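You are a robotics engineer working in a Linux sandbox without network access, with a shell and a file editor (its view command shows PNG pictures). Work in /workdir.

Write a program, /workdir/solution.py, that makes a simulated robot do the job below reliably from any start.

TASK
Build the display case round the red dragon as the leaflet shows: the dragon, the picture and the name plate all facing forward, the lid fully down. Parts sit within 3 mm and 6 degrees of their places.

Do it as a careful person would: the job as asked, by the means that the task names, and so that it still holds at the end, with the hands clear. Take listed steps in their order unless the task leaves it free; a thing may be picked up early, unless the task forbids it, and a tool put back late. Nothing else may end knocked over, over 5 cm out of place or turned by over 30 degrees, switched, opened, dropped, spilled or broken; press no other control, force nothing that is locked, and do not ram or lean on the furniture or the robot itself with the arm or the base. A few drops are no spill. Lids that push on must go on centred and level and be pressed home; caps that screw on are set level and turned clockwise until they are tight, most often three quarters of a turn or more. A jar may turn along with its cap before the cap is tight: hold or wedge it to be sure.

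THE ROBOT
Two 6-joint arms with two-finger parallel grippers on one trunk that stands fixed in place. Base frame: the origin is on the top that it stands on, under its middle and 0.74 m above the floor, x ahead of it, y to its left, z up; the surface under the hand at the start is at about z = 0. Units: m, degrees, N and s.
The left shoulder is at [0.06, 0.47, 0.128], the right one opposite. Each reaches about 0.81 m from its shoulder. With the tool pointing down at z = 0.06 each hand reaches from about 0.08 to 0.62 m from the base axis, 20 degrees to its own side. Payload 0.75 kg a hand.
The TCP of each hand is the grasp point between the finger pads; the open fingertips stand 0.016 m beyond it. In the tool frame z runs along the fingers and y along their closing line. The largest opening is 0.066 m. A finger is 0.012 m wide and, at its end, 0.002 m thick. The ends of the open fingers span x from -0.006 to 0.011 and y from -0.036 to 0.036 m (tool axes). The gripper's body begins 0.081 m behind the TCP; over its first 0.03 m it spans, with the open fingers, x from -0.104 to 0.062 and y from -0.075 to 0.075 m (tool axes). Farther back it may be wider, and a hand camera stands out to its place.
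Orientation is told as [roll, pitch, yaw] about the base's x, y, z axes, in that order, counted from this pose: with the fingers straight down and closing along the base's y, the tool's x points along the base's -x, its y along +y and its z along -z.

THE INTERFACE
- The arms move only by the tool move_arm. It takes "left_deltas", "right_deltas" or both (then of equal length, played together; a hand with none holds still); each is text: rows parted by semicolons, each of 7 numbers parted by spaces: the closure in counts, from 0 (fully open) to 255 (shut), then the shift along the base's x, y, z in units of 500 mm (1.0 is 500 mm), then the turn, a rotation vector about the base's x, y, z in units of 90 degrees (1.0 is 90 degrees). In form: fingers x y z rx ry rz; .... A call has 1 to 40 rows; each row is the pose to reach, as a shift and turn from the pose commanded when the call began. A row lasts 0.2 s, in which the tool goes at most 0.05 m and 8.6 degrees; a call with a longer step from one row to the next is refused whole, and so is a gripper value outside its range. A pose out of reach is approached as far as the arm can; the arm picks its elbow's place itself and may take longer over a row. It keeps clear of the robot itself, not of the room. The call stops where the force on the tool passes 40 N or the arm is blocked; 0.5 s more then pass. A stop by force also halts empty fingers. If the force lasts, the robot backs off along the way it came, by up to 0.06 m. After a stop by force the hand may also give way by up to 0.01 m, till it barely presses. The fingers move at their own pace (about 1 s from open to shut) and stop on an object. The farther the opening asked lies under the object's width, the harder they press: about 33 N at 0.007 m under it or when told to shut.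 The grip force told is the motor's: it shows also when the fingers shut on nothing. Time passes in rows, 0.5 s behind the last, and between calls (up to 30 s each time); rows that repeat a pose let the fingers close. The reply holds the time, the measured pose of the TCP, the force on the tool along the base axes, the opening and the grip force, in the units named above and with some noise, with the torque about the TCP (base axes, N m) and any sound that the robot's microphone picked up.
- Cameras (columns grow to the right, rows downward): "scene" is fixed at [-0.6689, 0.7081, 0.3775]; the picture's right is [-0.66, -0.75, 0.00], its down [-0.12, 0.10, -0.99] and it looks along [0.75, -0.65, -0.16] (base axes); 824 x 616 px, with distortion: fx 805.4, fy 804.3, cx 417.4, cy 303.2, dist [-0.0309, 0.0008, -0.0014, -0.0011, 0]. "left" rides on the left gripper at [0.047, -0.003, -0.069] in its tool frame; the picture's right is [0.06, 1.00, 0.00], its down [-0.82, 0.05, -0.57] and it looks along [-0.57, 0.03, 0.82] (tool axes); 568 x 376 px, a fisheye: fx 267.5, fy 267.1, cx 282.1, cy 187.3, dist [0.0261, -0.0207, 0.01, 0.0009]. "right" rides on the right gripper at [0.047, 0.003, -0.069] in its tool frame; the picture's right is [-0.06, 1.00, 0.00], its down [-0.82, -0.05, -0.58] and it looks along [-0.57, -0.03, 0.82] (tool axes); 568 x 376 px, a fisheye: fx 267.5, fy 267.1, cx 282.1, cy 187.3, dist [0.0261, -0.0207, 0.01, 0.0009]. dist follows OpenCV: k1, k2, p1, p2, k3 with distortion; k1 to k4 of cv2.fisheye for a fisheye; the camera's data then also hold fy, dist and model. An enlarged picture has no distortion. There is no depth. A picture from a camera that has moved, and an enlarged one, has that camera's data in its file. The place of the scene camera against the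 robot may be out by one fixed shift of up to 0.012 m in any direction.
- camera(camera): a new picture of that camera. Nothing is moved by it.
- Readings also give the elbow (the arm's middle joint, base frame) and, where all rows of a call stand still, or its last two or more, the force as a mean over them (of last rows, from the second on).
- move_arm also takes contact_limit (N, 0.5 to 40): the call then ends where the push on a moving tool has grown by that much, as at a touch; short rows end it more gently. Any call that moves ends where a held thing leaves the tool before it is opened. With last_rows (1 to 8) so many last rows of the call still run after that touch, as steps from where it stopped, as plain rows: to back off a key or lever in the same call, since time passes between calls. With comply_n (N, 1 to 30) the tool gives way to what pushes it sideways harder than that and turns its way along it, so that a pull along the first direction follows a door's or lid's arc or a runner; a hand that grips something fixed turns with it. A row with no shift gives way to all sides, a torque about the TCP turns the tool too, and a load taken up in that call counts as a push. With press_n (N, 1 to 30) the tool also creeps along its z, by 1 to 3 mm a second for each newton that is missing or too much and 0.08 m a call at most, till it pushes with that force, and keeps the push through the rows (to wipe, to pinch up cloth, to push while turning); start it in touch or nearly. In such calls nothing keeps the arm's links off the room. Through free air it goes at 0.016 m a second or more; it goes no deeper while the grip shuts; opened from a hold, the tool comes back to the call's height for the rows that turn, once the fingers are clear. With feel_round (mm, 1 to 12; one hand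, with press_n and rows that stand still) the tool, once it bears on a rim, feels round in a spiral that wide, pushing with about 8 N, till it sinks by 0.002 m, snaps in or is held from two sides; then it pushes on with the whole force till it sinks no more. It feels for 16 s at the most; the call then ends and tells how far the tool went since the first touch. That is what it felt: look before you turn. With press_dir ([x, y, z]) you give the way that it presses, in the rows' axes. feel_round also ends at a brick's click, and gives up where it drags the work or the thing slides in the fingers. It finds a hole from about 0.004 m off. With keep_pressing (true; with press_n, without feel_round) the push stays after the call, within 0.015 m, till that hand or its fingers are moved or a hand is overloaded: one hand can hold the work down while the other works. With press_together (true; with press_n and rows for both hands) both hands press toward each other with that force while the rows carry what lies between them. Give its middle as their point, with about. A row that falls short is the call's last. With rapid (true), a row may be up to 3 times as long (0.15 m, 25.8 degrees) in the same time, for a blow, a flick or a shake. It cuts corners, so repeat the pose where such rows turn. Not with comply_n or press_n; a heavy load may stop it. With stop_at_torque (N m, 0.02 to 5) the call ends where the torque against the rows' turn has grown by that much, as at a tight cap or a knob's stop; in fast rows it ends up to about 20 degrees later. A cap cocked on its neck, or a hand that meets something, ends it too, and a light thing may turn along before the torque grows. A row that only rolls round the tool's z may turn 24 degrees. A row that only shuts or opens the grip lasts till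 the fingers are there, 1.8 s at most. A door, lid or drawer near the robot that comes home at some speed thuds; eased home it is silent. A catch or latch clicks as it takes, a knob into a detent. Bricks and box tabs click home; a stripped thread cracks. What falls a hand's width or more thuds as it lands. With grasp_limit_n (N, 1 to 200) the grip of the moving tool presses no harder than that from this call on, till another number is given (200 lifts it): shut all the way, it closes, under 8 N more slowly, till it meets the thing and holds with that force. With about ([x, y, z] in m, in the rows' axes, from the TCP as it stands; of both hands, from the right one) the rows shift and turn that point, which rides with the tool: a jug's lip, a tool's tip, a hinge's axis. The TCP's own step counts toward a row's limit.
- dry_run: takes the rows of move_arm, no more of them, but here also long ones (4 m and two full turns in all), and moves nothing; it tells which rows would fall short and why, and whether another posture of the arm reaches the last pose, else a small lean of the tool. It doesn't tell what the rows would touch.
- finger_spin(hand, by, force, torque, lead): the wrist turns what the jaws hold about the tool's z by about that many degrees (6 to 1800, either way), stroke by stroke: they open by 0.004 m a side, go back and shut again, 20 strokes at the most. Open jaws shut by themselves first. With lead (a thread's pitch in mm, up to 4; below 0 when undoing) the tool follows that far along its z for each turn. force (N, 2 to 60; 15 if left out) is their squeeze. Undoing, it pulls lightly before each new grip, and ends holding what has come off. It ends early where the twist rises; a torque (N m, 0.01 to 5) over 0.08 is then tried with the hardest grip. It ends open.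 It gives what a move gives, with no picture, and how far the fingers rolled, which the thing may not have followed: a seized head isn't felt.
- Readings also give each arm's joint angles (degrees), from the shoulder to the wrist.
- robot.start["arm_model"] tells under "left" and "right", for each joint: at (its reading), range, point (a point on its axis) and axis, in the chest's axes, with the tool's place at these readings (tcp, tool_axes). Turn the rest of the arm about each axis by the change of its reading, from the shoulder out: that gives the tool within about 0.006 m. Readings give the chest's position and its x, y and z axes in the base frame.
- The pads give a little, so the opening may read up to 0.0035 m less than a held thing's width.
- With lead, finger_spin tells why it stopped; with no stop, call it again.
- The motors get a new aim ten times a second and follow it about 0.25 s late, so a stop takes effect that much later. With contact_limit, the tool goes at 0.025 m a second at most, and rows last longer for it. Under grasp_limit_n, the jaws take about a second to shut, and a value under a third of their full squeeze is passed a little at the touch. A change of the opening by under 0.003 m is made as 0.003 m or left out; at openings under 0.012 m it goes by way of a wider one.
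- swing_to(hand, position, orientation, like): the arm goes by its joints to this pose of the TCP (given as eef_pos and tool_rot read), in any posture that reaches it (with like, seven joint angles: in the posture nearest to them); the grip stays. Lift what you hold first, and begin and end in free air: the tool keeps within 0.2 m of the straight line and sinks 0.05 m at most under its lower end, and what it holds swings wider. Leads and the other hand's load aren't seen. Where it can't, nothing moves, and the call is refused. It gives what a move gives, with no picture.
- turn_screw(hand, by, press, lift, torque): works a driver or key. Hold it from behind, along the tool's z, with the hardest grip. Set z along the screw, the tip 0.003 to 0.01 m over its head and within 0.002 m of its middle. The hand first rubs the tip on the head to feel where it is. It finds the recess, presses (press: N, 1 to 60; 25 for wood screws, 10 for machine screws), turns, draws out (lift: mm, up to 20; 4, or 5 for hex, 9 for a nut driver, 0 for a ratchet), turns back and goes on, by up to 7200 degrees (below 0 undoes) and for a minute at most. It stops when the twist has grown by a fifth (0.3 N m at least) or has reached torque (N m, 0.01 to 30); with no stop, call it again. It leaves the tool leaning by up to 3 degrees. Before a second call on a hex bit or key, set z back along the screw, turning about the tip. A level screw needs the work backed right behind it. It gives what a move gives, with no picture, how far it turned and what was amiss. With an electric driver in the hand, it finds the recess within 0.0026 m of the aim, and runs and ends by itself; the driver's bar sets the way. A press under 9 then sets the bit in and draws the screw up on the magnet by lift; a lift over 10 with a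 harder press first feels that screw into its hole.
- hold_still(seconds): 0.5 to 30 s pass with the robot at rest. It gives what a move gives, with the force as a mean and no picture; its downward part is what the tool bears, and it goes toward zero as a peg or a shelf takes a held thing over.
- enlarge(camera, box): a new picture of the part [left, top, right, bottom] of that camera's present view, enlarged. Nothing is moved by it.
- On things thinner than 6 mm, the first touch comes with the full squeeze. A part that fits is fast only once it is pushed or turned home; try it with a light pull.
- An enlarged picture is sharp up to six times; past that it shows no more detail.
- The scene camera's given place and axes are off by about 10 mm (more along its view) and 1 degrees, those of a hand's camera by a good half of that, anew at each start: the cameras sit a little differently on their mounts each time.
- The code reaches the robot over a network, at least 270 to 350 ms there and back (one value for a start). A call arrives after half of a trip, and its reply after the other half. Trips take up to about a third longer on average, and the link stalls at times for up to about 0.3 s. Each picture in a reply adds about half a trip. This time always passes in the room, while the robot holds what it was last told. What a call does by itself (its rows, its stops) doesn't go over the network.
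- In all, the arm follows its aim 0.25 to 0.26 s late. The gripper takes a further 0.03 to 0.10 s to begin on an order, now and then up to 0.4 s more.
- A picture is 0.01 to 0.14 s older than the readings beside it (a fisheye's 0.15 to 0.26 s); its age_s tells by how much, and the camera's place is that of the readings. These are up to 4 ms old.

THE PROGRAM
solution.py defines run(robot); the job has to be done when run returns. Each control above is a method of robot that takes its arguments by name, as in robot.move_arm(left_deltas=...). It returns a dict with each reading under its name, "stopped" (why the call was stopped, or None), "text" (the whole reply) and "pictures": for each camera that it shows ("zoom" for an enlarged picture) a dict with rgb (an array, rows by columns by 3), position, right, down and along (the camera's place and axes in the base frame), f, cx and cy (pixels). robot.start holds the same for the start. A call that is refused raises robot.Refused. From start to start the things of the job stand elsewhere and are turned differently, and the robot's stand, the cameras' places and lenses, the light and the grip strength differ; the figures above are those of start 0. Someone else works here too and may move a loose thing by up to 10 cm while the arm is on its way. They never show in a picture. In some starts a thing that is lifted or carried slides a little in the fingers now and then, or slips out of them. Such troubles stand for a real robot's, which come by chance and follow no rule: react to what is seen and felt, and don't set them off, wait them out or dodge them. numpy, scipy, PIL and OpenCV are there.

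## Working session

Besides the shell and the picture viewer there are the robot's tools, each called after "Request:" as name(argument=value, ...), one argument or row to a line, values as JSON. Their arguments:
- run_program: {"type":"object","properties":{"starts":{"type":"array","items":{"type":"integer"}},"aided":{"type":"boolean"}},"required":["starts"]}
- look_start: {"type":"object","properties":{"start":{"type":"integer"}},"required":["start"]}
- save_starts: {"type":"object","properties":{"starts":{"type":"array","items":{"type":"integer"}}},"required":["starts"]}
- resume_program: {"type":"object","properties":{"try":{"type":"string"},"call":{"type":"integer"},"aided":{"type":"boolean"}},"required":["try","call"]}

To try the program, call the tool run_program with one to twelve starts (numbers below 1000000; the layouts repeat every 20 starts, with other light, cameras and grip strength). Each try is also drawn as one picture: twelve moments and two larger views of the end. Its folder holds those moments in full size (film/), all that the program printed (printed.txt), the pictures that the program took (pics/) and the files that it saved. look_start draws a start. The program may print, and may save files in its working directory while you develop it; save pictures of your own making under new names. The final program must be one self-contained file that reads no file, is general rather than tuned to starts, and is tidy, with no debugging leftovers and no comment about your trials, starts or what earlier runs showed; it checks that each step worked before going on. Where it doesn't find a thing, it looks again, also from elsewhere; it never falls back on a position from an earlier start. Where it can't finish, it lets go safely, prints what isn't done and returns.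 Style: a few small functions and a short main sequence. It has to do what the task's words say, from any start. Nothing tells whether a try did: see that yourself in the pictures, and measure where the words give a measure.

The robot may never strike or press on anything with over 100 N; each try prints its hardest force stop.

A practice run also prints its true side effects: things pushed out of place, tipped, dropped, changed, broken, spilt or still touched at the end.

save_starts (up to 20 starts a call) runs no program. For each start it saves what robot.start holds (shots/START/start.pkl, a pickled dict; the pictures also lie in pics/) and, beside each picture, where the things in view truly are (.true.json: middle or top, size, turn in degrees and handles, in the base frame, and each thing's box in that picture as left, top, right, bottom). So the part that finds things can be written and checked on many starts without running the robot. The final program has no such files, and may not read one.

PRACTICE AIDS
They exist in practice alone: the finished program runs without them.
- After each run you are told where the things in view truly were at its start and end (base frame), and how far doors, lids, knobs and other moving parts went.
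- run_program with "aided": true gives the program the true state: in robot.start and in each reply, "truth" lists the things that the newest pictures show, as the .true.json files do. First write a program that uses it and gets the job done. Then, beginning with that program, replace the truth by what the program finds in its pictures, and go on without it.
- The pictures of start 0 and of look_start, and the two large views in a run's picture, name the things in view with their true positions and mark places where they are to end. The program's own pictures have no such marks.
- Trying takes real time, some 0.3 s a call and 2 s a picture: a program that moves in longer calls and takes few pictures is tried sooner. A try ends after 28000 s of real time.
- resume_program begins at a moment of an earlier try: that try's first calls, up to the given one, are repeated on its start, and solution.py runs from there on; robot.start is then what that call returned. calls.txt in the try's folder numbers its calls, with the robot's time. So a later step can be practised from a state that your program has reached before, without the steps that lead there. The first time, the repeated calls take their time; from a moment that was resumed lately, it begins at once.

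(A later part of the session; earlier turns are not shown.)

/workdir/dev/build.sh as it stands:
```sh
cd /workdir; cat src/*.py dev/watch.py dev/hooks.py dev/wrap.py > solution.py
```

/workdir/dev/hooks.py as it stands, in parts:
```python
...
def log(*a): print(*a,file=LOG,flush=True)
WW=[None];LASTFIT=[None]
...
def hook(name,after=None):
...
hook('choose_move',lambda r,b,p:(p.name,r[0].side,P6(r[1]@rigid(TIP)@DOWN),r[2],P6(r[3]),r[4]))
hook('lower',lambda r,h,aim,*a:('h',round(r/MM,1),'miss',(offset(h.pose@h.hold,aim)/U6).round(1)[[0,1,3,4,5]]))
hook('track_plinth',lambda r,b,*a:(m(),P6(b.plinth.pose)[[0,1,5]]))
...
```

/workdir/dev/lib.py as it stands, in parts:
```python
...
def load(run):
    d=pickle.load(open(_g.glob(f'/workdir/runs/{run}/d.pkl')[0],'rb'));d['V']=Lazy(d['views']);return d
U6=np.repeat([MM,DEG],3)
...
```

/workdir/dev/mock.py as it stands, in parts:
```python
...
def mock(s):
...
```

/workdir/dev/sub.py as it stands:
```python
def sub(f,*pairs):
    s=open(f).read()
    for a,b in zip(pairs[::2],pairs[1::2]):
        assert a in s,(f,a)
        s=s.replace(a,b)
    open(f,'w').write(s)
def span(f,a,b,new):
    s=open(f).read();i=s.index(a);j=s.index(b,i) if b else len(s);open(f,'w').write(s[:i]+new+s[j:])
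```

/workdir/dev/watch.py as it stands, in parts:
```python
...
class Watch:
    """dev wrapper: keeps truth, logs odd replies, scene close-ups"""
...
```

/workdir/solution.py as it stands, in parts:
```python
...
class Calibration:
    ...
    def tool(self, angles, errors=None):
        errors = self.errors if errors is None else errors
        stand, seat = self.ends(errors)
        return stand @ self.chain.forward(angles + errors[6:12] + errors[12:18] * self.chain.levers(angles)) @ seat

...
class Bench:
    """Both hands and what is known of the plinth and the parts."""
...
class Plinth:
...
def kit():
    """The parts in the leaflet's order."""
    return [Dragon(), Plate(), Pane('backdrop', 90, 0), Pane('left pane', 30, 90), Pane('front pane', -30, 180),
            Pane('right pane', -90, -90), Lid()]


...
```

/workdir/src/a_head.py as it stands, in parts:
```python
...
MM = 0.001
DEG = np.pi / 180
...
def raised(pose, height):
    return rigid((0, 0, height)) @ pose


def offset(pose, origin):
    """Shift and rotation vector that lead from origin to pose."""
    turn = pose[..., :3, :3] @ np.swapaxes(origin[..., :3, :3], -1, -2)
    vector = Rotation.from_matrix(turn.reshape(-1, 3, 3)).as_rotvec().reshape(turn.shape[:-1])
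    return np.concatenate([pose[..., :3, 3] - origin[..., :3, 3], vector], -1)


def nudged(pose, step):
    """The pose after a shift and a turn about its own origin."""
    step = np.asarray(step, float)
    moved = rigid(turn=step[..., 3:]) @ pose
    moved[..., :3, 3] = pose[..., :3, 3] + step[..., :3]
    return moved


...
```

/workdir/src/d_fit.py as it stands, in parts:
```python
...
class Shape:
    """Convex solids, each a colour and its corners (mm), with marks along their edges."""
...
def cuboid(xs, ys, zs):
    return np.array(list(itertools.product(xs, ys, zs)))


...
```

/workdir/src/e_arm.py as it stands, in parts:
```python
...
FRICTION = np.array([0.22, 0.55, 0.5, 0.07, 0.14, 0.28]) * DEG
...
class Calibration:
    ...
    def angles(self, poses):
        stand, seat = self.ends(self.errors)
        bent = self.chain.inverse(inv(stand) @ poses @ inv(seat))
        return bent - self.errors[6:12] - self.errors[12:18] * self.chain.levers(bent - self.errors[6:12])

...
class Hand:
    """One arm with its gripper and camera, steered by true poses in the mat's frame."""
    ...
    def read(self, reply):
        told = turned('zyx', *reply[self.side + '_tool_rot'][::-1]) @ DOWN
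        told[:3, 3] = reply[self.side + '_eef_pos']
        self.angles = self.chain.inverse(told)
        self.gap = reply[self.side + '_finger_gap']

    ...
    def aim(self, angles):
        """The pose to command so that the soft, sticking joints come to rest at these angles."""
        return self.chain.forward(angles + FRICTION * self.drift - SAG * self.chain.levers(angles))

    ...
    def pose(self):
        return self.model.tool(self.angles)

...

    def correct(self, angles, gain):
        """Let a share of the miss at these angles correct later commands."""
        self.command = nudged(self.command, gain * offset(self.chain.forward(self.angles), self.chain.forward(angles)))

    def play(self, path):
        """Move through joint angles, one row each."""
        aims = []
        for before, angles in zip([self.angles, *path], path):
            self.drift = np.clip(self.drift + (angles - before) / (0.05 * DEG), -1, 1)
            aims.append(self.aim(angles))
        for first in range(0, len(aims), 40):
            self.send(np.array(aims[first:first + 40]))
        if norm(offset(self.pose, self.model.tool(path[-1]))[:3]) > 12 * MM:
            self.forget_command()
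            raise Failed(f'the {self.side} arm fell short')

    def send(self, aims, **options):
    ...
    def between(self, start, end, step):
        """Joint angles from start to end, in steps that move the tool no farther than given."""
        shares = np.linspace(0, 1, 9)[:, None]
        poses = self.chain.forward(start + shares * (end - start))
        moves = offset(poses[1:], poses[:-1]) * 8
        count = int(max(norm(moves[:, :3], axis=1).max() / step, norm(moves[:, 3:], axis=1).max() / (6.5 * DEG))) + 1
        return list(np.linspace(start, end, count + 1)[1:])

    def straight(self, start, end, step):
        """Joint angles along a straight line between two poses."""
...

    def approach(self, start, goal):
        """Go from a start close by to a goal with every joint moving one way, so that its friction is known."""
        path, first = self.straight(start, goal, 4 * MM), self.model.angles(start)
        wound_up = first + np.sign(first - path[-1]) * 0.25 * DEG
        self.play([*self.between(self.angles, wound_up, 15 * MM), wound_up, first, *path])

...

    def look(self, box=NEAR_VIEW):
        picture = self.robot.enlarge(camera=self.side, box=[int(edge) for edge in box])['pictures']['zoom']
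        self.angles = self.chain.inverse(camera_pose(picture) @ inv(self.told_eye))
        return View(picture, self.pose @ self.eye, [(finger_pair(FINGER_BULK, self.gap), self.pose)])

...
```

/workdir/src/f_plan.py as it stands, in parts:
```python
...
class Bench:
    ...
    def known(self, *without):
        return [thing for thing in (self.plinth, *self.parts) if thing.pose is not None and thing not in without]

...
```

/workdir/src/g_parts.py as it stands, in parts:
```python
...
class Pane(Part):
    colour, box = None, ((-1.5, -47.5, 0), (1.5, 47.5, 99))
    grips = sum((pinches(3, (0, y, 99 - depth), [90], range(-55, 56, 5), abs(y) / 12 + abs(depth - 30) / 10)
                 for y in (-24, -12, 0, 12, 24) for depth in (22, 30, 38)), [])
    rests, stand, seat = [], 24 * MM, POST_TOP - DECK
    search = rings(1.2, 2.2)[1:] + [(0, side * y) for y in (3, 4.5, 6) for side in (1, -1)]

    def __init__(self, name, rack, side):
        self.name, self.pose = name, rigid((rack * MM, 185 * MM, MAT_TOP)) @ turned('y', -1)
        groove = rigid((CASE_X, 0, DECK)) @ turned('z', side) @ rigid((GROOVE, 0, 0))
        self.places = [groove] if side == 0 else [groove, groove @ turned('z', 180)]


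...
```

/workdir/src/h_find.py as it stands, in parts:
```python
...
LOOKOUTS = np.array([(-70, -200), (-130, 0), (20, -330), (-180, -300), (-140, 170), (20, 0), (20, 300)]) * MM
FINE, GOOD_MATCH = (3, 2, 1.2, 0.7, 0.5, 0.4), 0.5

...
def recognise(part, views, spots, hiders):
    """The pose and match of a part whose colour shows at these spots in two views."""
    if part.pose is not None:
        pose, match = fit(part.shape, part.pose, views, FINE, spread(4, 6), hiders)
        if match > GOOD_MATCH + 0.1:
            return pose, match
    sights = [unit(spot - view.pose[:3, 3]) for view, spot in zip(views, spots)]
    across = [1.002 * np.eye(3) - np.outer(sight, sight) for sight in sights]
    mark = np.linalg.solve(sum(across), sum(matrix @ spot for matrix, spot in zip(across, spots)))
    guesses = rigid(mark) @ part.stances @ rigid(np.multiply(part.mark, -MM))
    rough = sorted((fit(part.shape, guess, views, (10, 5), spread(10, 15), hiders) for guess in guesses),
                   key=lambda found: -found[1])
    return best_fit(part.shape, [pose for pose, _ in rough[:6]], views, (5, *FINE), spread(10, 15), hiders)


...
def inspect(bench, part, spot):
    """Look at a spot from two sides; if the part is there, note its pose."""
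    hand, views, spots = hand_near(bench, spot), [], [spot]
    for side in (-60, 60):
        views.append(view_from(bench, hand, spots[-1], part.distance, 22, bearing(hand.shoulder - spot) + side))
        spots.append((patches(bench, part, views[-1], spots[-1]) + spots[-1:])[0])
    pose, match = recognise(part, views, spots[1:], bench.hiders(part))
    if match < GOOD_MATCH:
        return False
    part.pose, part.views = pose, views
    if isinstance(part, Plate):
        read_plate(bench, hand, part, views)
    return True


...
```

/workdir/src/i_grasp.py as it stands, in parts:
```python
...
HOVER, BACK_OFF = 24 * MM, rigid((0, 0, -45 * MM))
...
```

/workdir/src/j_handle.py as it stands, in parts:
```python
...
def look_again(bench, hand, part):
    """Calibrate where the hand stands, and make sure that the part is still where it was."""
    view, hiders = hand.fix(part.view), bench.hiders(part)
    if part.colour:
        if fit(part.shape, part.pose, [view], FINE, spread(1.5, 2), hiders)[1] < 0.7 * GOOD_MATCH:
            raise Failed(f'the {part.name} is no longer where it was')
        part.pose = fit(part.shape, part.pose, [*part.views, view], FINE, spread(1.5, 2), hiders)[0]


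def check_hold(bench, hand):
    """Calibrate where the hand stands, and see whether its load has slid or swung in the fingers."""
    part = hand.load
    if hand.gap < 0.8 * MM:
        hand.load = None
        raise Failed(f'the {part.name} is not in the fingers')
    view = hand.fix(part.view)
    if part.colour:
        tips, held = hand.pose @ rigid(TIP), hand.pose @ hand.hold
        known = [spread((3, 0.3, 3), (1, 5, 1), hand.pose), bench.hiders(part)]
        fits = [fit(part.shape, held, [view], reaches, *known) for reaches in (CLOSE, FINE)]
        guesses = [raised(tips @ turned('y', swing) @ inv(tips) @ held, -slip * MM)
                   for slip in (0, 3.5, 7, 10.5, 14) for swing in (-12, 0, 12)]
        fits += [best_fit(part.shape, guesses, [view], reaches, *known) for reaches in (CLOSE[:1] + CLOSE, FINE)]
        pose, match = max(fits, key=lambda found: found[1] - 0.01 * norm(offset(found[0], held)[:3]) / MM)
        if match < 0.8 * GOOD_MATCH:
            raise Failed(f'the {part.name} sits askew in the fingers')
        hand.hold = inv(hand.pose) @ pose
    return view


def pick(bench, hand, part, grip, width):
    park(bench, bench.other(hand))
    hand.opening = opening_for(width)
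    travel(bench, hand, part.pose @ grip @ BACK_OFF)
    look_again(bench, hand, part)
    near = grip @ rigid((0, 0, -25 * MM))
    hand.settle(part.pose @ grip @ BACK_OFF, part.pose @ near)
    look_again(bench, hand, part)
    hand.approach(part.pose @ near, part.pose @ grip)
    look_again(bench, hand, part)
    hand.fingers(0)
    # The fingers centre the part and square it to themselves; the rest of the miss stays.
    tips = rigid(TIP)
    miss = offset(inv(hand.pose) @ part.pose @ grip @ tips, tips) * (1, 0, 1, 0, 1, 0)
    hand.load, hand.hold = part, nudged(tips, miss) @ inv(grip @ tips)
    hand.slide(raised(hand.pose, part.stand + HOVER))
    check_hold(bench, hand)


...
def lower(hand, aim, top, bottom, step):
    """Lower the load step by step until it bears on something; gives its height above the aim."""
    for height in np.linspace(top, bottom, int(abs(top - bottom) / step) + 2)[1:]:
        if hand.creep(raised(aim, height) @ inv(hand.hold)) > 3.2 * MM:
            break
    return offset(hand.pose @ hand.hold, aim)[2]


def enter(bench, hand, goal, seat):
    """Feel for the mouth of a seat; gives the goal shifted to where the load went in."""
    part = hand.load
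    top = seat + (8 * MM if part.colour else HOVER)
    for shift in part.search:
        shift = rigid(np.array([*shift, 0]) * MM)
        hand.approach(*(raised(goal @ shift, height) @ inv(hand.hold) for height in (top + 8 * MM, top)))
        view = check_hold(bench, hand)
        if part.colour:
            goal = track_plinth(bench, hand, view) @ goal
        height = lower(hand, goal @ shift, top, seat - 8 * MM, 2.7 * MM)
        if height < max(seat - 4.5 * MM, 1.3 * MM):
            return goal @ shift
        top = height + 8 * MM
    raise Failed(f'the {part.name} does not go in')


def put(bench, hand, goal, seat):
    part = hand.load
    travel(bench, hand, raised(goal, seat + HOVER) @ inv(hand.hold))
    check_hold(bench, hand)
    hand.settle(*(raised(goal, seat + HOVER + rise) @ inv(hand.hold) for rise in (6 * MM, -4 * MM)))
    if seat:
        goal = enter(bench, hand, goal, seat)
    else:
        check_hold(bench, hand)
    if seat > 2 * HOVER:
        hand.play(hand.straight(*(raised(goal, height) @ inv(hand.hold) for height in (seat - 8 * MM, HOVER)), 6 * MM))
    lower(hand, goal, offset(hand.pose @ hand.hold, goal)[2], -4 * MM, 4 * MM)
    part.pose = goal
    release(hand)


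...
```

Request:
run_program(
  starts=[1,4,5,12],
  aided=true,
)

```text
start 1: the program ran to its end; ended at 290 s after 143 calls; force stops 0; side effects: none; picture: runs/019_start1/film.png
truly, at the start (base frame, m): dragon figurine middle [0.202, -0.053, 0.049], turned -61.0 degrees; name plate middle [0.127, 0.058, 0.008], turned 63.0 degrees; backdrop panel middle [0.379, 0.28, 0.058], turned -90.0 degrees; acrylic pane middle [0.319, 0.28, 0.058], turned -90.0 degrees; acrylic pane middle [0.259, 0.28, 0.058], turned -90.0 degrees; acrylic pane middle [0.199, 0.28, 0.058], turned -90.0 degrees; case lid middle [0.345, -0.09, 0.025], turned -90.0 degrees; case plinth middle [0.286, 0.095, 0.073], turned -90.0 degrees; work board middle [0.29, 0.095, 0.016], turned -90.0 degrees; display case leaflet middle [0.557, 0.113, 0.133], turned -91.0 degrees
truly, at the end (base frame, m): dragon figurine middle [0.301, 0.093, 0.075], turned -90.0 degrees; name plate middle [0.164, 0.094, 0.012], turned 90.0 degrees; backdrop panel middle [0.381, 0.28, 0.058], turned -90.0 degrees; acrylic pane middle [0.321, 0.28, 0.058], turned -90.0 degrees; acrylic pane middle [0.261, 0.28, 0.058], turned -90.0 degrees; acrylic pane middle [0.201, 0.28, 0.058], turned -90.0 degrees; case lid middle [0.345, -0.09, 0.025], turned -90.0 degrees; case plinth middle [0.286, 0.095, 0.073], turned -90.0 degrees; work board middle [0.29, 0.095, 0.016], turned -90.0 degrees
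Stopped: the plinth was not found. Not in place: name plate, backdrop, left pane, front pane, right pane, lid.

start 4: the program ran to its end; ended at 295 s after 164 calls; force stops 0; side effects: none; picture: runs/019_start4/film.png
truly, at the start (base frame, m): dragon figurine middle [0.208, -0.172, 0.049], turned 117.0 degrees; name plate middle [0.258, -0.205, 0.02], turned -81.0 degrees; backdrop panel middle [0.429, 0.13, 0.058], turned -90.0 degrees; acrylic pane middle [0.369, 0.13, 0.058], turned -90.0 degrees; acrylic pane middle [0.309, 0.13, 0.058], turned -90.0 degrees; acrylic pane middle [0.249, 0.13, 0.058], turned -90.0 degrees; case lid middle [0.381, -0.267, 0.025], turned -171.0 degrees; case plinth middle [0.336, -0.055, 0.073], turned -90.0 degrees; work board middle [0.34, -0.055, 0.016], turned -90.0 degrees; display case leaflet middle [0.6, -0.058, 0.133], turned -90.0 degrees
truly, at the end (base frame, m): dragon figurine middle [0.351, -0.055, 0.075], turned -90.0 degrees; name plate middle [0.274, -0.055, 0.043], turned -90.0 degrees; backdrop panel middle [0.429, 0.13, 0.058], turned -90.0 degrees; acrylic pane middle [0.369, 0.13, 0.058], turned -90.0 degrees; acrylic pane middle [0.309, 0.13, 0.058], turned -90.0 degrees; acrylic pane middle [0.249, 0.13, 0.058], turned -90.0 degrees; case lid middle [0.381, -0.267, 0.025], turned -172.0 degrees
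Stopped: the plinth was not found. Not in place: name plate, backdrop, left pane, front pane, right pane, lid.

start 5: the program ran to its end; ended at 360 s after 170 calls; force stops 0; side effects: none; picture: runs/019_start5/film.png
truly, at the start (base frame, m): dragon figurine middle [0.29, -0.32, 0.014], turned 174.0 degrees; name plate middle [0.206, -0.162, 0.02], turned -90.0 degrees; backdrop panel middle [0.379, 0.23, 0.058], turned -90.0 degrees; acrylic pane middle [0.319, 0.23, 0.058], turned -90.0 degrees; acrylic pane middle [0.259, 0.23, 0.058], turned -90.0 degrees; acrylic pane middle [0.199, 0.23, 0.058], turned -90.0 degrees; case lid middle [0.345, -0.14, 0.025], turned -90.0 degrees; case plinth middle [0.286, 0.045, 0.073], turned -90.0 degrees; work board middle [0.29, 0.045, 0.016], turned -90.0 degrees; display case leaflet middle [0.55, 0.045, 0.133], turned -90.0 degrees
truly, at the end (base frame, m): dragon figurine middle [0.301, 0.044, 0.075], turned -90.0 degrees; name plate middle [0.206, -0.162, 0.02], turned -90.0 degrees; backdrop panel middle [0.379, 0.23, 0.058], turned -90.0 degrees; acrylic pane middle [0.319, 0.23, 0.058], turned -90.0 degrees; acrylic pane middle [0.259, 0.23, 0.058], turned -90.0 degrees; acrylic pane middle [0.199, 0.23, 0.058], turned -90.0 degrees; case lid middle [0.345, -0.14, 0.025], turned -90.0 degrees
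Stopped: the plinth was not found. Not in place: dragon, name plate, backdrop, left pane, front pane, right pane, lid.

start 12: the program ran to its end; ended at 420 s after 208 calls; force stops 0; side effects: none; picture: runs/019_start12/film.png
truly, at the start (base frame, m): dragon figurine middle [0.154, -0.16, 0.049], turned 48.0 degrees; name plate middle [0.242, -0.152, 0.02], turned -56.0 degrees; backdrop panel middle [0.379, 0.23, 0.058], turned -90.0 degrees; acrylic pane middle [0.319, 0.23, 0.058], turned -90.0 degrees; acrylic pane middle [0.259, 0.23, 0.058], turned -90.0 degrees; acrylic pane middle [0.199, 0.23, 0.058], turned -90.0 degrees; case lid middle [0.342, -0.18, 0.025], turned 97.0 degrees; case plinth middle [0.286, 0.045, 0.073], turned -90.0 degrees; work board middle [0.29, 0.045, 0.016], turned -90.0 degrees; display case leaflet middle [0.554, 0.092, 0.133], turned -90.0 degrees
truly, at the end (base frame, m): dragon figurine middle [0.301, 0.044, 0.075], turned -90.0 degrees; name plate middle [0.224, 0.046, 0.043], turned -90.0 degrees; backdrop panel middle [0.379, 0.23, 0.058], turned -90.0 degrees; acrylic pane middle [0.319, 0.23, 0.058], turned -90.0 degrees; acrylic pane middle [0.259, 0.23, 0.058], turned -90.0 degrees; acrylic pane middle [0.199, 0.23, 0.058], turned -90.0 degrees; case lid middle [0.342, -0.18, 0.025], turned 97.0 degrees
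Stopped: the plinth was not found. Not in place: name plate, backdrop, left pane, front pane, right pane, lid.
```

```bash
cd /workdir && for s in 1 4 5 12; do echo "== $s" $(dev/lg 019_start$s | grep 'inspect.*plinth' | head -5 | awk '{print $3,$9}'); dev/lg 019_start$s | grep 'lower\|choose' | cut -c1-70 | awk '/choose/{print "  ",$4,$5,$6;next}{printf "%s%s %s %s; ", $5,$7,$8,$11 $12}'; done;  dev/lg 019_start12 | awk '/choose_move.*plate/{n++} n==1' | grep ' H \|track' | head -12 | cut -c1-100
```

```text
== 1 v11 m0.50 v37 m0.50 v49 m0.49
   dragon left [-7
-0.3[-0.4 -1.2 -0.3]; -0.3[-0.3 -1.3 -0.3];    name plate left
-0.3[0.1 -0.1 -0.2]; == 4 v11 m0.44 v15 m0.52 v42 m0.55 v55 m0.45
   dragon right [-7
4.1[-0.7 1.6 -0.1]; 0.0[0 0.5 0.4]; 0.1[0.2 0.9 0.4];    name plate right
6.5[-0.6 0.7 0.1]; -0.2[1.1 0.3 0.1]; -0.6[1.1 0.3 0]; == 5 v11 m0.49 v15 m0.49 v19 m0.09 v21 m0.49 v25 m0.50
   dragon right [-7
4.0[1.6 -0.6 0]; 0.4[0.5 0.4 0.4]; 0.4[0.9 0.5 0.4]; == 12 v11 m0.50 v15 m0.49 v19 m0.08 v21 m0.51 v52 m0.51
   dragon right [-7
7.4[0.9 -0.8 -0.6]; 15.5[0.8 1 -0.3]; 24.5[-0.2 0.7 0.1]; 35.0[-0 0.5 -0]; 45.9[-0.1 0.7 -0.2]; 0.2[1 0.1 -0.4]; 0.2[0.8 -0.4 -0.4];    name plate right
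1.1[0.9 0.1 -0.2]; 1.1[0.9 0.2 -0.2];  H c147 v56 loc1 j0.5 m0.90 at [-46.6 -197.6 31.3 -0.2 -2.7 34 ] tip [0.2 -0.1 9.2] gap 55.2 
 H c149 v57 loc1 j0.7 m0.87 at [-65.4 -0.6 64.8 0.3 0.3 -0.2] tip [0.3 -0.1 9.1] gap 55.2 
 H c153 v58 loc1 j0.9 m0.89 at [-66.5 0.3 44.3 -0.4 0.9 -0.2] tip [0.5 -0 9.1] gap 55.2 
 track_plinth c153 v58 m0.62 [-0.1 -0.1 -0.1]
```

```bash
cd /workdir && dev/lg 019_start12 | awk '/choose_move/{n++} n==1' | grep -v track | sed -n '4,21p' | cut -c1-110; for s in 1 4 5 12; do dev/lg 019_start$s; done | grep inspect | grep -v plinth | sed 's/name plate/plate/' | awk '{for(i=1;i<=NF;i++) if($i~/^m0/) printf "%s%s%s ",substr($4,1,2),substr($5,1,1),substr($i,3)}'; echo;  for s in 1 4 5 12; do dev/lg 019_start$s; done | grep ' [LH] ' | grep -o 'm0\...' | sort | head -8 | xargs
```

```text
 L c73 v40 loc1 j0.4 m0.67 [-136 -206 8 0.1 0.1 137.7] 
 H c76 v41 loc1 j0.1 m0.68 at [-137.6 -205.4 32.8 -0.5 0.5 137.7] tip [-7.2 0.1 46.6] gap 10.8 
 pick c76 v41
 H c78 v42 loc1 j1.0 m0.70 at [9.2 1.8 68.9 1.1 -0.3 0.2] tip [-7 0.1 46.3] gap 10.8 
 H c83 v43 loc1 j0.3 m0.65 at [10.1 0.4 45.8 -0.1 0.1 -0.6] tip [-7 0.1 46.2] gap 10.8 
 lower c86 v43 h 7.4 miss [0.9 -0.8 0.1 -0 -0.6]
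 H c88 v44 loc1 j0.3 m0.67 at [8.8 -0.1 52.5 -0.2 -0.1 -0.3] tip [-7 0.1 46.3] gap 10.8 
 lower c90 v44 h 15.5 miss [0.8 1 0.2 -0.3 -0.3]
 H c92 v45 loc1 j0.1 m0.66 at [8.3 0.3 59 -0.3 -0.1 0 ] tip [-7 0 46.4] gap 10.8 
 lower c93 v45 h 24.5 miss [-0.2 0.7 0.2 -0.2 0.1]
 H c95 v46 loc1 j0.2 m0.69 at [8.6 0.4 69.6 -0.1 -0.2 -0.1] tip [-7 0 46.4] gap 10.8 
 lower c96 v46 h 35.0 miss [-0 0.5 0.3 -0.4 -0 ]
 H c98 v47 loc1 j0.2 m0.69 at [9 0.9 81.9 -0.1 -0.2 -0.2] tip [-7.1 0 46.5] gap 10.8 
 lower c99 v47 h 45.9 miss [-0.1 0.7 0.3 -0.3 -0.2]
 H c101 v48 loc1 j0.1 m0.71 at [9.1 0.5 87.4 -0.6 -0.1 -0.3] tip [-7.1 0 46.5] gap 10.8 
 lower c123 v48 h 0.2 miss [1 0.1 0.3 -0.2 -0.4]
 enter c123 v48
 lower c125 v48 h 0.2 miss [0.8 -0.4 0.2 -0.1 -0.4]
drT.70 plF.10 plT.56 liT.73 drT.66 plT.59 drT.73 plT.82 liF.13 liT.84 drT.67 plT.87 drT.61 plT.76 liF.21 liT.79 drT.66 drT.66 plT.73 liF.10 liT.76 drT.68 plT.83 
m0.53 m0.56 m0.56 m0.57 m0.59 m0.59 m0.65 m0.66
```

```bash
cd /workdir && cat > /tmp/r.py <<'E'
__name__='x';exec(open('/workdir/dev/mock.py').read())
b=mock(12);h=b.hands[1];d=load('019_start12')
for k in range(43,49):
    T=d['views'][k]['tool'];q=h.model.angles(T)
    print(k,(q/DEG).round(1),(h.model.angles(raised(T,-.008))-q)/DEG)
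E
python3 /tmp/r.py; grep REPLY runs/019_start*/log.txt | cut -c1-200 | head -5
```

```text
43 [69.  43.5 46.6 -9.5 85.5 69.7] [ 0.    0.04  1.46 -0.02 -1.48  0.25]
44 [69.2 43.3 45.8 -9.8 86.6 69.5] [ 0.   -0.01  1.54 -0.02 -1.51  0.26]
45 [69.2 43.5 44.2 -9.8 88.1 69. ] [ 0.   -0.07  1.66 -0.01 -1.57  0.27]
46 [69.3 43.6 42.  -9.8 90.1 68.7] [ 0.   -0.18  1.86 -0.   -1.66  0.29]
47 [69.3 44.3 38.3 -9.9 93.  68.4] [ 0.   -0.36  2.2   0.01 -1.81  0.32]
48 [ 69.3  45.6  34.7 -10.   95.8  68. ] [ 0.   -0.54  2.55  0.03 -1.98  0.35]
```

```bash
cd /workdir && python3 - <<'E'
exec(open('dev/sub.py').read())
span('src/e_arm.py','    def approach(self','    def look(self','''    def heading(self, start, end):
        return self.model.angles(end) - self.model.angles(start)

    def approach(self, goal, heading):
        """Come to a goal close by with every joint moving along a heading, so that its friction is known."""
        end = self.model.angles(goal)
        start = end - np.sign(heading) * np.maximum(abs(heading), 0.15 * DEG + 0.8 * FRICTION)
        self.play([*self.between(self.angles, start, 15 * MM), *np.linspace(start, end, 4)])

    def settle(self, goal, heading):
        """Approach a goal in free air until the hand gets there."""
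        for _ in range(3):
            self.approach(goal, heading)
            close = norm(offset(self.pose, goal)[:3]) < 1.5 * MM
            self.correct(goal, 0.6 if close else 1)
            if close:
                return

    def creep(self, start, end):
        """Carry on along the last heading; gives the height by which the hand stays above the end."""
        self.send(self.aim(np.array(self.straight(start, end, 5 * MM))))
        return offset(self.pose, end)[2]

''')
span('src/e_arm.py','    def correct(self','    def play(self','''    def correct(self, goal, gain):
        """Let a share of the hand's miss of a goal correct later commands."""
        self.command = nudged(self.command, gain * offset(self.pose, goal))

''')
sub('src/g_parts.py',"    colour, box = None, ((-1.5, -47.5, 0), (1.5, 47.5, 99))\n","    colour, box = None, ((-1.5, -47.5, 0), (1.5, 47.5, 99))\n    shape = Shape([(colour, cuboid(*np.transpose(box)))], 50)\n")
sub('src/h_find.py','0.5, 0.4), 0.5','0.5, 0.4), 0.36','if match > GOOD_MATCH + 0.1:','if match > GOOD_MATCH + 0.08:')
sub('src/j_handle.py','< 0.7 * GOOD_MATCH','< GOOD_MATCH','< 0.8 * GOOD_MATCH','< GOOD_MATCH','''    hand.settle(part.pose @ grip @ BACK_OFF, part.pose @ near)
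''','''    hand.settle(part.pose @ near, hand.heading(part.pose @ near, part.pose @ grip) / 3)
''','hand.approach(part.pose @ near, part.pose @ grip)','hand.creep(part.pose @ near, part.pose @ grip)',
'''        hand.approach(*(raised(goal @ shift, height) @ inv(hand.hold) for height in (top + 8 * MM, top)))
''','''        hand.approach(raised(goal @ shift, top) @ inv(hand.hold), heading)
''','def enter(bench, hand, goal, seat)','def enter(bench, hand, goal, seat, heading)','= enter(bench, hand, goal, seat)','= enter(bench, hand, goal, seat, heading)',
'''    hand.settle(*(raised(goal, seat + HOVER + rise) @ inv(hand.hold) for rise in (6 * MM, -4 * MM)))
''','''    at_mouth = raised(goal, seat) @ inv(hand.hold)
    heading = hand.heading(raised(at_mouth, 8 * MM), at_mouth)
    hand.settle(raised(at_mouth, HOVER - 4 * MM), heading)
''','(8 * MM if part.colour else HOVER)','(9 * MM if part.colour else HOVER - 4 * MM)')
span('src/j_handle.py','    for height in np.linspace(top','    return offset(hand.pose @ hand.hold, aim)[2]','''    poses = [raised(aim, height) @ inv(hand.hold) for height in np.arange(top, bottom - step, -step)]
    lags = [offset(hand.pose, poses[0])[2]]
    for start, end in zip(poses, poses[1:]):
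        lags.append(hand.creep(start, end))
        held_up = lags[-1] - min(lags[-3:])
        if held_up > 3.2 * MM:
            break
        if held_up < 1.2 * MM:
            hand.correct(end, np.array([0.35, 0.35, 0, 0.35, 0.35, 0.35]))
''')
sub('src/j_handle.py','seat - 8 * MM, 2.7 * MM','seat - 7 * MM, 2.7 * MM','-4 * MM, 4 * MM','-3 * MM, 3.5 * MM','np.arange(top, bottom - step, -step)','np.arange(top, min(top, bottom) - step, -step)')
sub('dev/hooks.py',"hook('lower',lambda r,h,aim,*a:('h',round(r/MM,1),'miss',(offset(h.pose@h.hold,aim)/U6).round(1)[[0,1,3,4,5]]))","""STEPS=[];_creep=Hand.creep
def creep(h,a,b):
    r=_creep(h,a,b)
    if h.load: STEPS.append(h.pose@h.hold)
    return r
Hand.creep=creep
def steps(aim):
    o=' '.join('%.1f,%.1f,%.1f@%.1f'%tuple((offset(p,aim)/U6)[[0,1,5,2]]) for p in STEPS[-4:]);STEPS.clear();return o
hook('lower',lambda r,h,aim,*a:(steps(aim),))""")
E
cat > dev/stat.py <<'E'
import sys,glob,re
# stat.py runprefix : pecks per insertion and troubles
for d in sorted(glob.glob(f'/workdir/runs/{sys.argv[1]}*'),key=lambda d:int(d.split('start')[1])):
    o=[];n=0
    for l in open(d+'/log.txt'):
        w=l.split()
        if w[0]=='choose_move': n=0;o.append(' '+w[3][:2]+('R' if ' right [' in l else 'L'))
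        if w[0]=='lower': n+=1
        if w[0]=='enter': o.append(str(n))
        if 'RAISED' in l and w[0] in('pick','put','locate','choose_move'): o.append('!'+w[0]+w[-1])
        if w[0]=='REPLY': o.append('*')
    print(d.split('start')[1],''.join(o))
E
sh dev/build.sh; python3 dev/mock.py 7
```

```text
7: dr:rw12l0 na:rw7l0 ba:rw3l30 le:rw3l20 fr:rw3l10 ri:rw3l10 li:rw22l0
```

Request:
run_program(
  starts=[1,4,5,12],
  aided=true,
)

```text
start 1: the program ran to its end; ended at 739 s after 437 calls; force stops 0; side effects: none; picture: runs/020_start1/film.png
truly, at the start (base frame, m): dragon figurine middle [0.202, -0.053, 0.049], turned -61.0 degrees; name plate middle [0.127, 0.058, 0.008], turned 63.0 degrees; backdrop panel middle [0.379, 0.28, 0.058], turned -90.0 degrees; acrylic pane middle [0.319, 0.28, 0.058], turned -90.0 degrees; acrylic pane middle [0.259, 0.28, 0.058], turned -90.0 degrees; acrylic pane middle [0.199, 0.28, 0.058], turned -90.0 degrees; case lid middle [0.345, -0.09, 0.025], turned -90.0 degrees; case plinth middle [0.286, 0.095, 0.073], turned -90.0 degrees; work board middle [0.29, 0.095, 0.016], turned -90.0 degrees; display case leaflet middle [0.557, 0.113, 0.133], turned -91.0 degrees
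truly, at the end (base frame, m): dragon figurine middle [0.301, 0.093, 0.075], turned -91.0 degrees; name plate middle [0.224, 0.095, 0.043], turned -91.0 degrees; backdrop panel middle [0.35, 0.095, 0.088], turned -90.0 degrees; acrylic pane middle [0.3, 0.145, 0.088], turned 180.0 degrees; acrylic pane middle [0.25, 0.095, 0.088], turned 90.0 degrees; acrylic pane middle [0.3, 0.045, 0.088], turned 180.0 degrees; case lid middle [0.3, 0.095, 0.147], turned -90.0 degrees; case plinth middle [0.286, 0.095, 0.073], turned -90.0 degrees; work board middle [0.29, 0.095, 0.016], turned -90.0 degrees
The display case is built.

start 4: the program ran to its end; ended at 569 s after 326 calls; force stops 0; side effects: none; picture: runs/020_start4/film.png
truly, at the start (base frame, m): dragon figurine middle [0.208, -0.172, 0.049], turned 117.0 degrees; name plate middle [0.258, -0.205, 0.02], turned -81.0 degrees; backdrop panel middle [0.429, 0.13, 0.058], turned -90.0 degrees; acrylic pane middle [0.369, 0.13, 0.058], turned -90.0 degrees; acrylic pane middle [0.309, 0.13, 0.058], turned -90.0 degrees; acrylic pane middle [0.249, 0.13, 0.058], turned -90.0 degrees; case lid middle [0.381, -0.267, 0.025], turned -171.0 degrees; case plinth middle [0.336, -0.055, 0.073], turned -90.0 degrees; work board middle [0.34, -0.055, 0.016], turned -90.0 degrees; display case leaflet middle [0.6, -0.058, 0.133], turned -90.0 degrees
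truly, at the end (base frame, m): dragon figurine middle [0.352, -0.056, 0.075], turned -90.0 degrees; name plate middle [0.274, -0.055, 0.043], turned -90.0 degrees; backdrop panel middle [0.4, -0.055, 0.088], turned -90.0 degrees; acrylic pane middle [0.35, -0.005, 0.088], turned 0.0 degrees; acrylic pane middle [0.3, -0.055, 0.088], turned -90.0 degrees; acrylic pane middle [0.35, -0.105, 0.088], turned -180.0 degrees; case lid middle [0.351, -0.054, 0.147], turned 0.0 degrees
The display case is built.

start 5: the program ran to its end; ended at 895 s after 555 calls; force stops 0; side effects: none; picture: runs/020_start5/film.png
truly, at the start (base frame, m): dragon figurine middle [0.29, -0.32, 0.014], turned 174.0 degrees; name plate middle [0.206, -0.162, 0.02], turned -90.0 degrees; backdrop panel middle [0.379, 0.23, 0.058], turned -90.0 degrees; acrylic pane middle [0.319, 0.23, 0.058], turned -90.0 degrees; acrylic pane middle [0.259, 0.23, 0.058], turned -90.0 degrees; acrylic pane middle [0.199, 0.23, 0.058], turned -90.0 degrees; case lid middle [0.345, -0.14, 0.025], turned -90.0 degrees; case plinth middle [0.286, 0.045, 0.073], turned -90.0 degrees; work board middle [0.29, 0.045, 0.016], turned -90.0 degrees; display case leaflet middle [0.55, 0.045, 0.133], turned -90.0 degrees
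truly, at the end (base frame, m): dragon figurine middle [0.301, 0.045, 0.075], turned -91.0 degrees; name plate middle [0.224, 0.045, 0.043], turned -89.0 degrees; backdrop panel middle [0.351, 0.045, 0.088], turned -90.0 degrees; acrylic pane middle [0.3, 0.095, 0.088], turned 180.0 degrees; acrylic pane middle [0.251, 0.045, 0.088], turned -90.0 degrees; acrylic pane middle [0.3, -0.005, 0.088], turned 0.0 degrees; case lid middle [0.3, 0.046, 0.147], turned 0.0 degrees
Trying again: the lid is no longer where it was.
Trying again: the lid does not go in.
Trying again: the right arm was stopped: stopped in row 4 (right hand): the held thing left the tool; the commanded pose is now the measured one.
The display case is built.

start 12: the program ran to its end; ended at 618 s after 367 calls; force stops 0; side effects: none; picture: runs/020_start12/film.png
truly, at the start (base frame, m): dragon figurine middle [0.154, -0.16, 0.049], turned 48.0 degrees; name plate middle [0.242, -0.152, 0.02], turned -56.0 degrees; backdrop panel middle [0.379, 0.23, 0.058], turned -90.0 degrees; acrylic pane middle [0.319, 0.23, 0.058], turned -90.0 degrees; acrylic pane middle [0.259, 0.23, 0.058], turned -90.0 degrees; acrylic pane middle [0.199, 0.23, 0.058], turned -90.0 degrees; case lid middle [0.342, -0.18, 0.025], turned 97.0 degrees; case plinth middle [0.286, 0.045, 0.073], turned -90.0 degrees; work board middle [0.29, 0.045, 0.016], turned -90.0 degrees; display case leaflet middle [0.554, 0.092, 0.133], turned -90.0 degrees
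truly, at the end (base frame, m): dragon figurine middle [0.301, 0.044, 0.075], turned -90.0 degrees; name plate middle [0.224, 0.046, 0.043], turned -90.0 degrees; backdrop panel middle [0.35, 0.045, 0.088], turned -90.0 degrees; acrylic pane middle [0.3, 0.095, 0.088], turned 180.0 degrees; acrylic pane middle [0.25, 0.045, 0.088], turned 90.0 degrees; acrylic pane middle [0.3, -0.005, 0.088], turned 180.0 degrees; case lid middle [0.3, 0.046, 0.147], turned -90.0 degrees
The display case is built.
```

```bash
cd /workdir && mv dev/stat.py dev/pecks.py && python3 dev/pecks.py 020
```

```text
1  drL1 naR naR4 baL1 leL1 frL1 riL1 liL1 liL1 liL1
4  drR2 naR1 baL1 leL2 frL2 riR1 liR1
5  drR4 naR5 baL1 leL2 frL1 riL2 liR!pick91 liR15!put113 liR!put122 liR4
12  drR7 naR2 baL2 leL1 frL1 riL2 liR1
```

```bash
cd /workdir; dev/lg 020_start1 | awk '/choose_move.*lid/{n++} n>=1' | grep 'lower\|locate\|inspect' | cut -c1-100; echo; dev/lg 020_start5 | awk '/choose_move.*lid/{n++} n==1||n==2' | grep 'lower\| L \|locate' | head -16 | cut -c1-100; echo; dev/lg 020_start12 | awk '/choose_move/{n++} n==1' | grep 'lower' | cut -c1-100
```

```text
 lower c369 v102 -0.5,0.1,-0.2@8.1 -0.5,-0.6,-0.1@6.1 -0.5,-0.7,-0.3@3.4 -0.1,-0.6,-0.2@1.2
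 lower c371 v102 0.0,-1.8,-0.1@0.8 0.2,-2.1,-0.1@0.8
 inspect c377 v104 lid True [10 1 160] m0.67 [10.4 -0.6 129.9 0.2 -0.2 -0 ] 
 locate c377 v104 lid [10.4 -0.6 129.9 0.2 -0.2 -0 ]
 lower c401 v110 0.6,-0.2,-0.1@7.6 0.2,-0.1,-0.2@4.1 0.1,-0.4,-0.2@2.3 0.2,-0.7,-0.2@0.6
 lower c402 v110 0.3,-0.8,-0.2@0.5
 inspect c408 v112 lid True [10 1 160] m0.54 [10 0.6 131.2 0.6 -1.1 -0.1] 
 locate c408 v112 lid [10 0.6 131.2 0.6 -1.1 -0.1]
 lower c428 v118 0.2,0.0,-0.1@7.9 -0.5,-0.3,-0.2@5.5 -0.4,-0.3,-0.2@3.0 -0.3,-0.4,-0.2@1.1
 lower c430 v118 -0.3,-0.6,-0.2@0.7 -0.1,-0.8,-0.2@0.6
 inspect c436 v120 lid True [10 1 160] m0.67 [9.7 0.5 129.8 0 -0.1 -0.1] 
 locate c436 v120 lid [9.7 0.5 129.8 0 -0.1 -0.1]

 L RAISED Failed('the lid is no longer where it was') call 341 v 91
 locate c345 v93 lid [21.2 -145.9 8.1 0 -0 91 ]
 L c347 v94 loc1 j0.6 m0.88 [21.2 -145.9 8.1 -0 -0 91 ] 
 L c350 v95 loc1 j0.4 m0.89 [21.2 -145.9 8.1 0 -0 91 ] 
 L c352 v96 loc1 j0.5 m0.88 [21.3 -145.9 8.1 0.1 -0 91 ] 
 lower c367 v99 -0.8,0.9,0.3@12.0 -1.2,0.4,0.4@8.3 -0.9,0.6,0.4@7.0 -0.9,0.7,0.4@4.0
 lower c372 v100 -4.5,2.3,0.4@9.1 -4.8,2.4,0.5@8.8 -4.8,2.4,0.5@8.7
 lower c379 v101 1.8,-1.3,-0.4@16.6 1.9,-1.2,-0.5@14.5 0.8,-2.4,-0.1@13.9 1.1,-1.6,-0.0@14.3
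 lower c389 v102 -0.8,0.0,0.0@10.0 -0.4,0.1,-0.0@8.3 -0.3,0.1,0.0@7.0 -0.3,-0.1,0.1@3.8
 lower c394 v103 0.2,-1.0,-0.2@9.1 0.1,-0.1,-0.0@8.9 -0.3,0.5,0.1@9.0
 lower c401 v104 1.7,-0.4,0.1@13.2 0.5,-1.2,0.0@9.4 0.5,0.0,-0.4@8.5 -0.4,-0.2,-0.3@8.4
 lower c409 v105 -0.6,0.4,0.0@13.0 -0.2,0.9,0.0@12.9 0.2,0.9,0.0@9.9 -0.5,0.7,0.2@8.2
 lower c416 v106 -1.0,0.6,-0.1@10.9 -0.5,0.4,-0.1@9.4 -0.6,1.0,-0.1@8.5 -0.6,0.9,-0.1@8.7
 lower c420 v107 1.3,-2.2,-0.1@17.6 1.4,-1.5,0.0@16.4
 lower c430 v108 0.6,-0.5,-0.1@10.9 0.3,-0.5,-0.1@8.5 0.2,-0.6,-0.0@8.6 0.0,-0.6,0.0@8.4
 lower c438 v109 -1.4,-0.1,0.3@11.3 -1.4,0.2,0.3@11.5 -1.3,0.6,0.4@8.8 -1.4,1.3,0.3@8.7

 lower c66 v33 1.1,-0.2,-0.3@7.5 0.8,-0.6,-0.3@4.5 0.8,-0.7,-0.3@4.5 1.3,0.1,-0.3@3.8
 lower c72 v34 -0.4,0.1,0.3@8.6 -0.3,0.2,0.3@5.9 0.1,0.2,-0.3@5.0 0.1,0.2,-0.3@4.9
 lower c78 v35 -0.2,0.3,-0.4@8.8 -0.1,0.2,-0.3@6.1 0.5,-0.1,-0.1@5.2 0.7,0.3,-0.1@5.3
 lower c82 v36 -0.6,-0.2,0.4@16.3 0.1,1.5,0.4@16.3
 lower c88 v37 0.4,-0.1,-0.1@20.2 0.7,-0.6,0.0@17.6 0.1,-1.7,-0.0@17.5 0.5,-0.3,-0.1@17.5
 lower c100 v38 0.2,0.8,0.0@9.1 -0.1,0.5,0.0@6.1 -0.1,1.0,0.0@4.8 0.2,1.5,0.0@4.7
 lower c108 v39 1.2,-0.1,0.2@6.4 1.1,-0.2,0.2@3.6 1.1,-0.2,0.2@1.0 1.2,-0.1,0.1@1.0
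 lower c109 v39 1.2,-0.1,0.1@1.0
```

```bash
cd /workdir && dev/lg 020_start1 | grep 'track\|locate.*plinth' | tail -6 | cut -c1-80; cat > /tmp/r.py <<'E'
__name__='x';exec(open('/workdir/dev/mock.py').read())
b=mock(5);print((b.hands[1].model.angles(load('020_start5')['views'][105]['tool'])/DEG).round(1))
E
python3 /tmp/r.py; cat > dev/exp4.py <<'E'
def run(robot):
    W=WW[0]=Watch(robot);bench=Bench(W,Plinth(),kit());h=bench.hands[1]
    h.play(h.between(h.angles,np.radians([0,10,70,0,95,60]),.03))
    q=np.radians([0,43.5,45,-9.5,86,69.7]);P=h.model.tool(q)
    h.play(h.between(h.angles,q,.03));hd=h.heading(raised(P,-.008),raised(P,-.016));log(hd/DEG)
    h.settle(P,hd)
    for rows in (1,3):
        h.approach(P,hd);L=[]
        for k in range(12):
            T=raised(P,-.0027*k);h.send(h.aim(h.model.angles(np.array([T]*rows))));L.append(np.r_[offset(h.pose,T)[:3]/MM*10,(h.angles-h.model.angles(T))/DEG*100])
        for c in np.array(L).T[[0,1,2,3,4,5,7]]: log(*c.round().astype(int))
        log('')
E
cat src/*.py dev/watch.py dev/hooks.py dev/exp4.py > solution.py
```

```text
 locate c262 v80 plinth [-0.2 -0.2 -0.5 -0.5 0.1 -0.1]
 locate c304 v88 plinth [0.5 -0 -0.5 0 -0.6 -0 ]
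 locate c347 v96 plinth [0.2 -0.3 -1.1 -0.4 -0.3 0.1]
 track_plinth c363 v102 m0.86 [0.5 -0.1 -0 ]
 track_plinth c395 v110 m0.00 [0.5 -0.1 -0 ]
 track_plinth c422 v118 m0.00 [0.5 -0.1 -0 ]
[ 58.6  31.   57.1  19.2  73.9 -49. ]
```

Request:
run_program(
  starts=[12],
  aided=true,
)

```text
start 12: the program ran to its end; ended at 46 s after 30 calls; force stops 0; side effects: none; picture: runs/021_start12/film.png
truly, at the start (base frame, m): dragon figurine middle [0.154, -0.16, 0.049], turned 48.0 degrees; name plate middle [0.242, -0.152, 0.02], turned -56.0 degrees; backdrop panel middle [0.379, 0.23, 0.058], turned -90.0 degrees; acrylic pane middle [0.319, 0.23, 0.058], turned -90.0 degrees; acrylic pane middle [0.259, 0.23, 0.058], turned -90.0 degrees; acrylic pane middle [0.199, 0.23, 0.058], turned -90.0 degrees; case lid middle [0.342, -0.18, 0.025], turned 97.0 degrees; case plinth middle [0.286, 0.045, 0.073], turned -90.0 degrees; work board middle [0.29, 0.045, 0.016], turned -90.0 degrees; display case leaflet middle [0.554, 0.092, 0.133], turned -90.0 degrees
truly, at the end (base frame, m): dragon figurine middle [0.154, -0.16, 0.049], turned 48.0 degrees; name plate middle [0.242, -0.152, 0.02], turned -56.0 degrees; backdrop panel middle [0.379, 0.23, 0.058], turned -90.0 degrees; acrylic pane middle [0.319, 0.23, 0.058], turned -90.0 degrees; acrylic pane middle [0.259, 0.23, 0.058], turned -90.0 degrees; acrylic pane middle [0.199, 0.23, 0.058], turned -90.0 degrees; case lid middle [0.342, -0.18, 0.025], turned 97.0 degrees; case plinth middle [0.286, 0.045, 0.073], turned -90.0 degrees; work board middle [0.29, 0.045, 0.016], turned -90.0 degrees; display case leaflet middle [0.554, 0.092, 0.133], turned -90.0 degrees
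```

```bash
cd /workdir && cat runs/021_start12/log.txt
```

```text
[ 0.    0.04  1.46 -0.03 -1.48  0.25]
1 3 8 0 5 7 6 4 8 4 10 8
0 4 2 3 -1 4 1 3 4 4 5 3
-4 -10 -1 -14 -7 -15 -7 -14 -1 -13 -7 -11
1 5 2 0 -2 0 1 0 0 1 1 0
37 41 49 34 38 46 40 47 47 46 53 58
-60 -56 -88 -38 -56 -58 -61 -61 -86 -62 -86 -87
51 42 57 33 36 31 39 43 58 45 52 58

-4 2 -2 9 4 7 9 7 8 13 8 8
-6 -4 -7 -6 -5 -5 -6 -6 -5 -6 -8 -6
-15 -7 -22 -7 -9 -2 -3 -10 -1 -6 -16 -5
1 3 1 -1 2 0 -1 1 0 -1 -1 -1
-24 -5 -7 8 2 1 8 13 5 21 19 30
76 26 59 3 17 5 -5 0 -2 -22 -1 -43
-61 -32 -52 -31 -29 -27 -24 -23 -22 -19 -27 17
```

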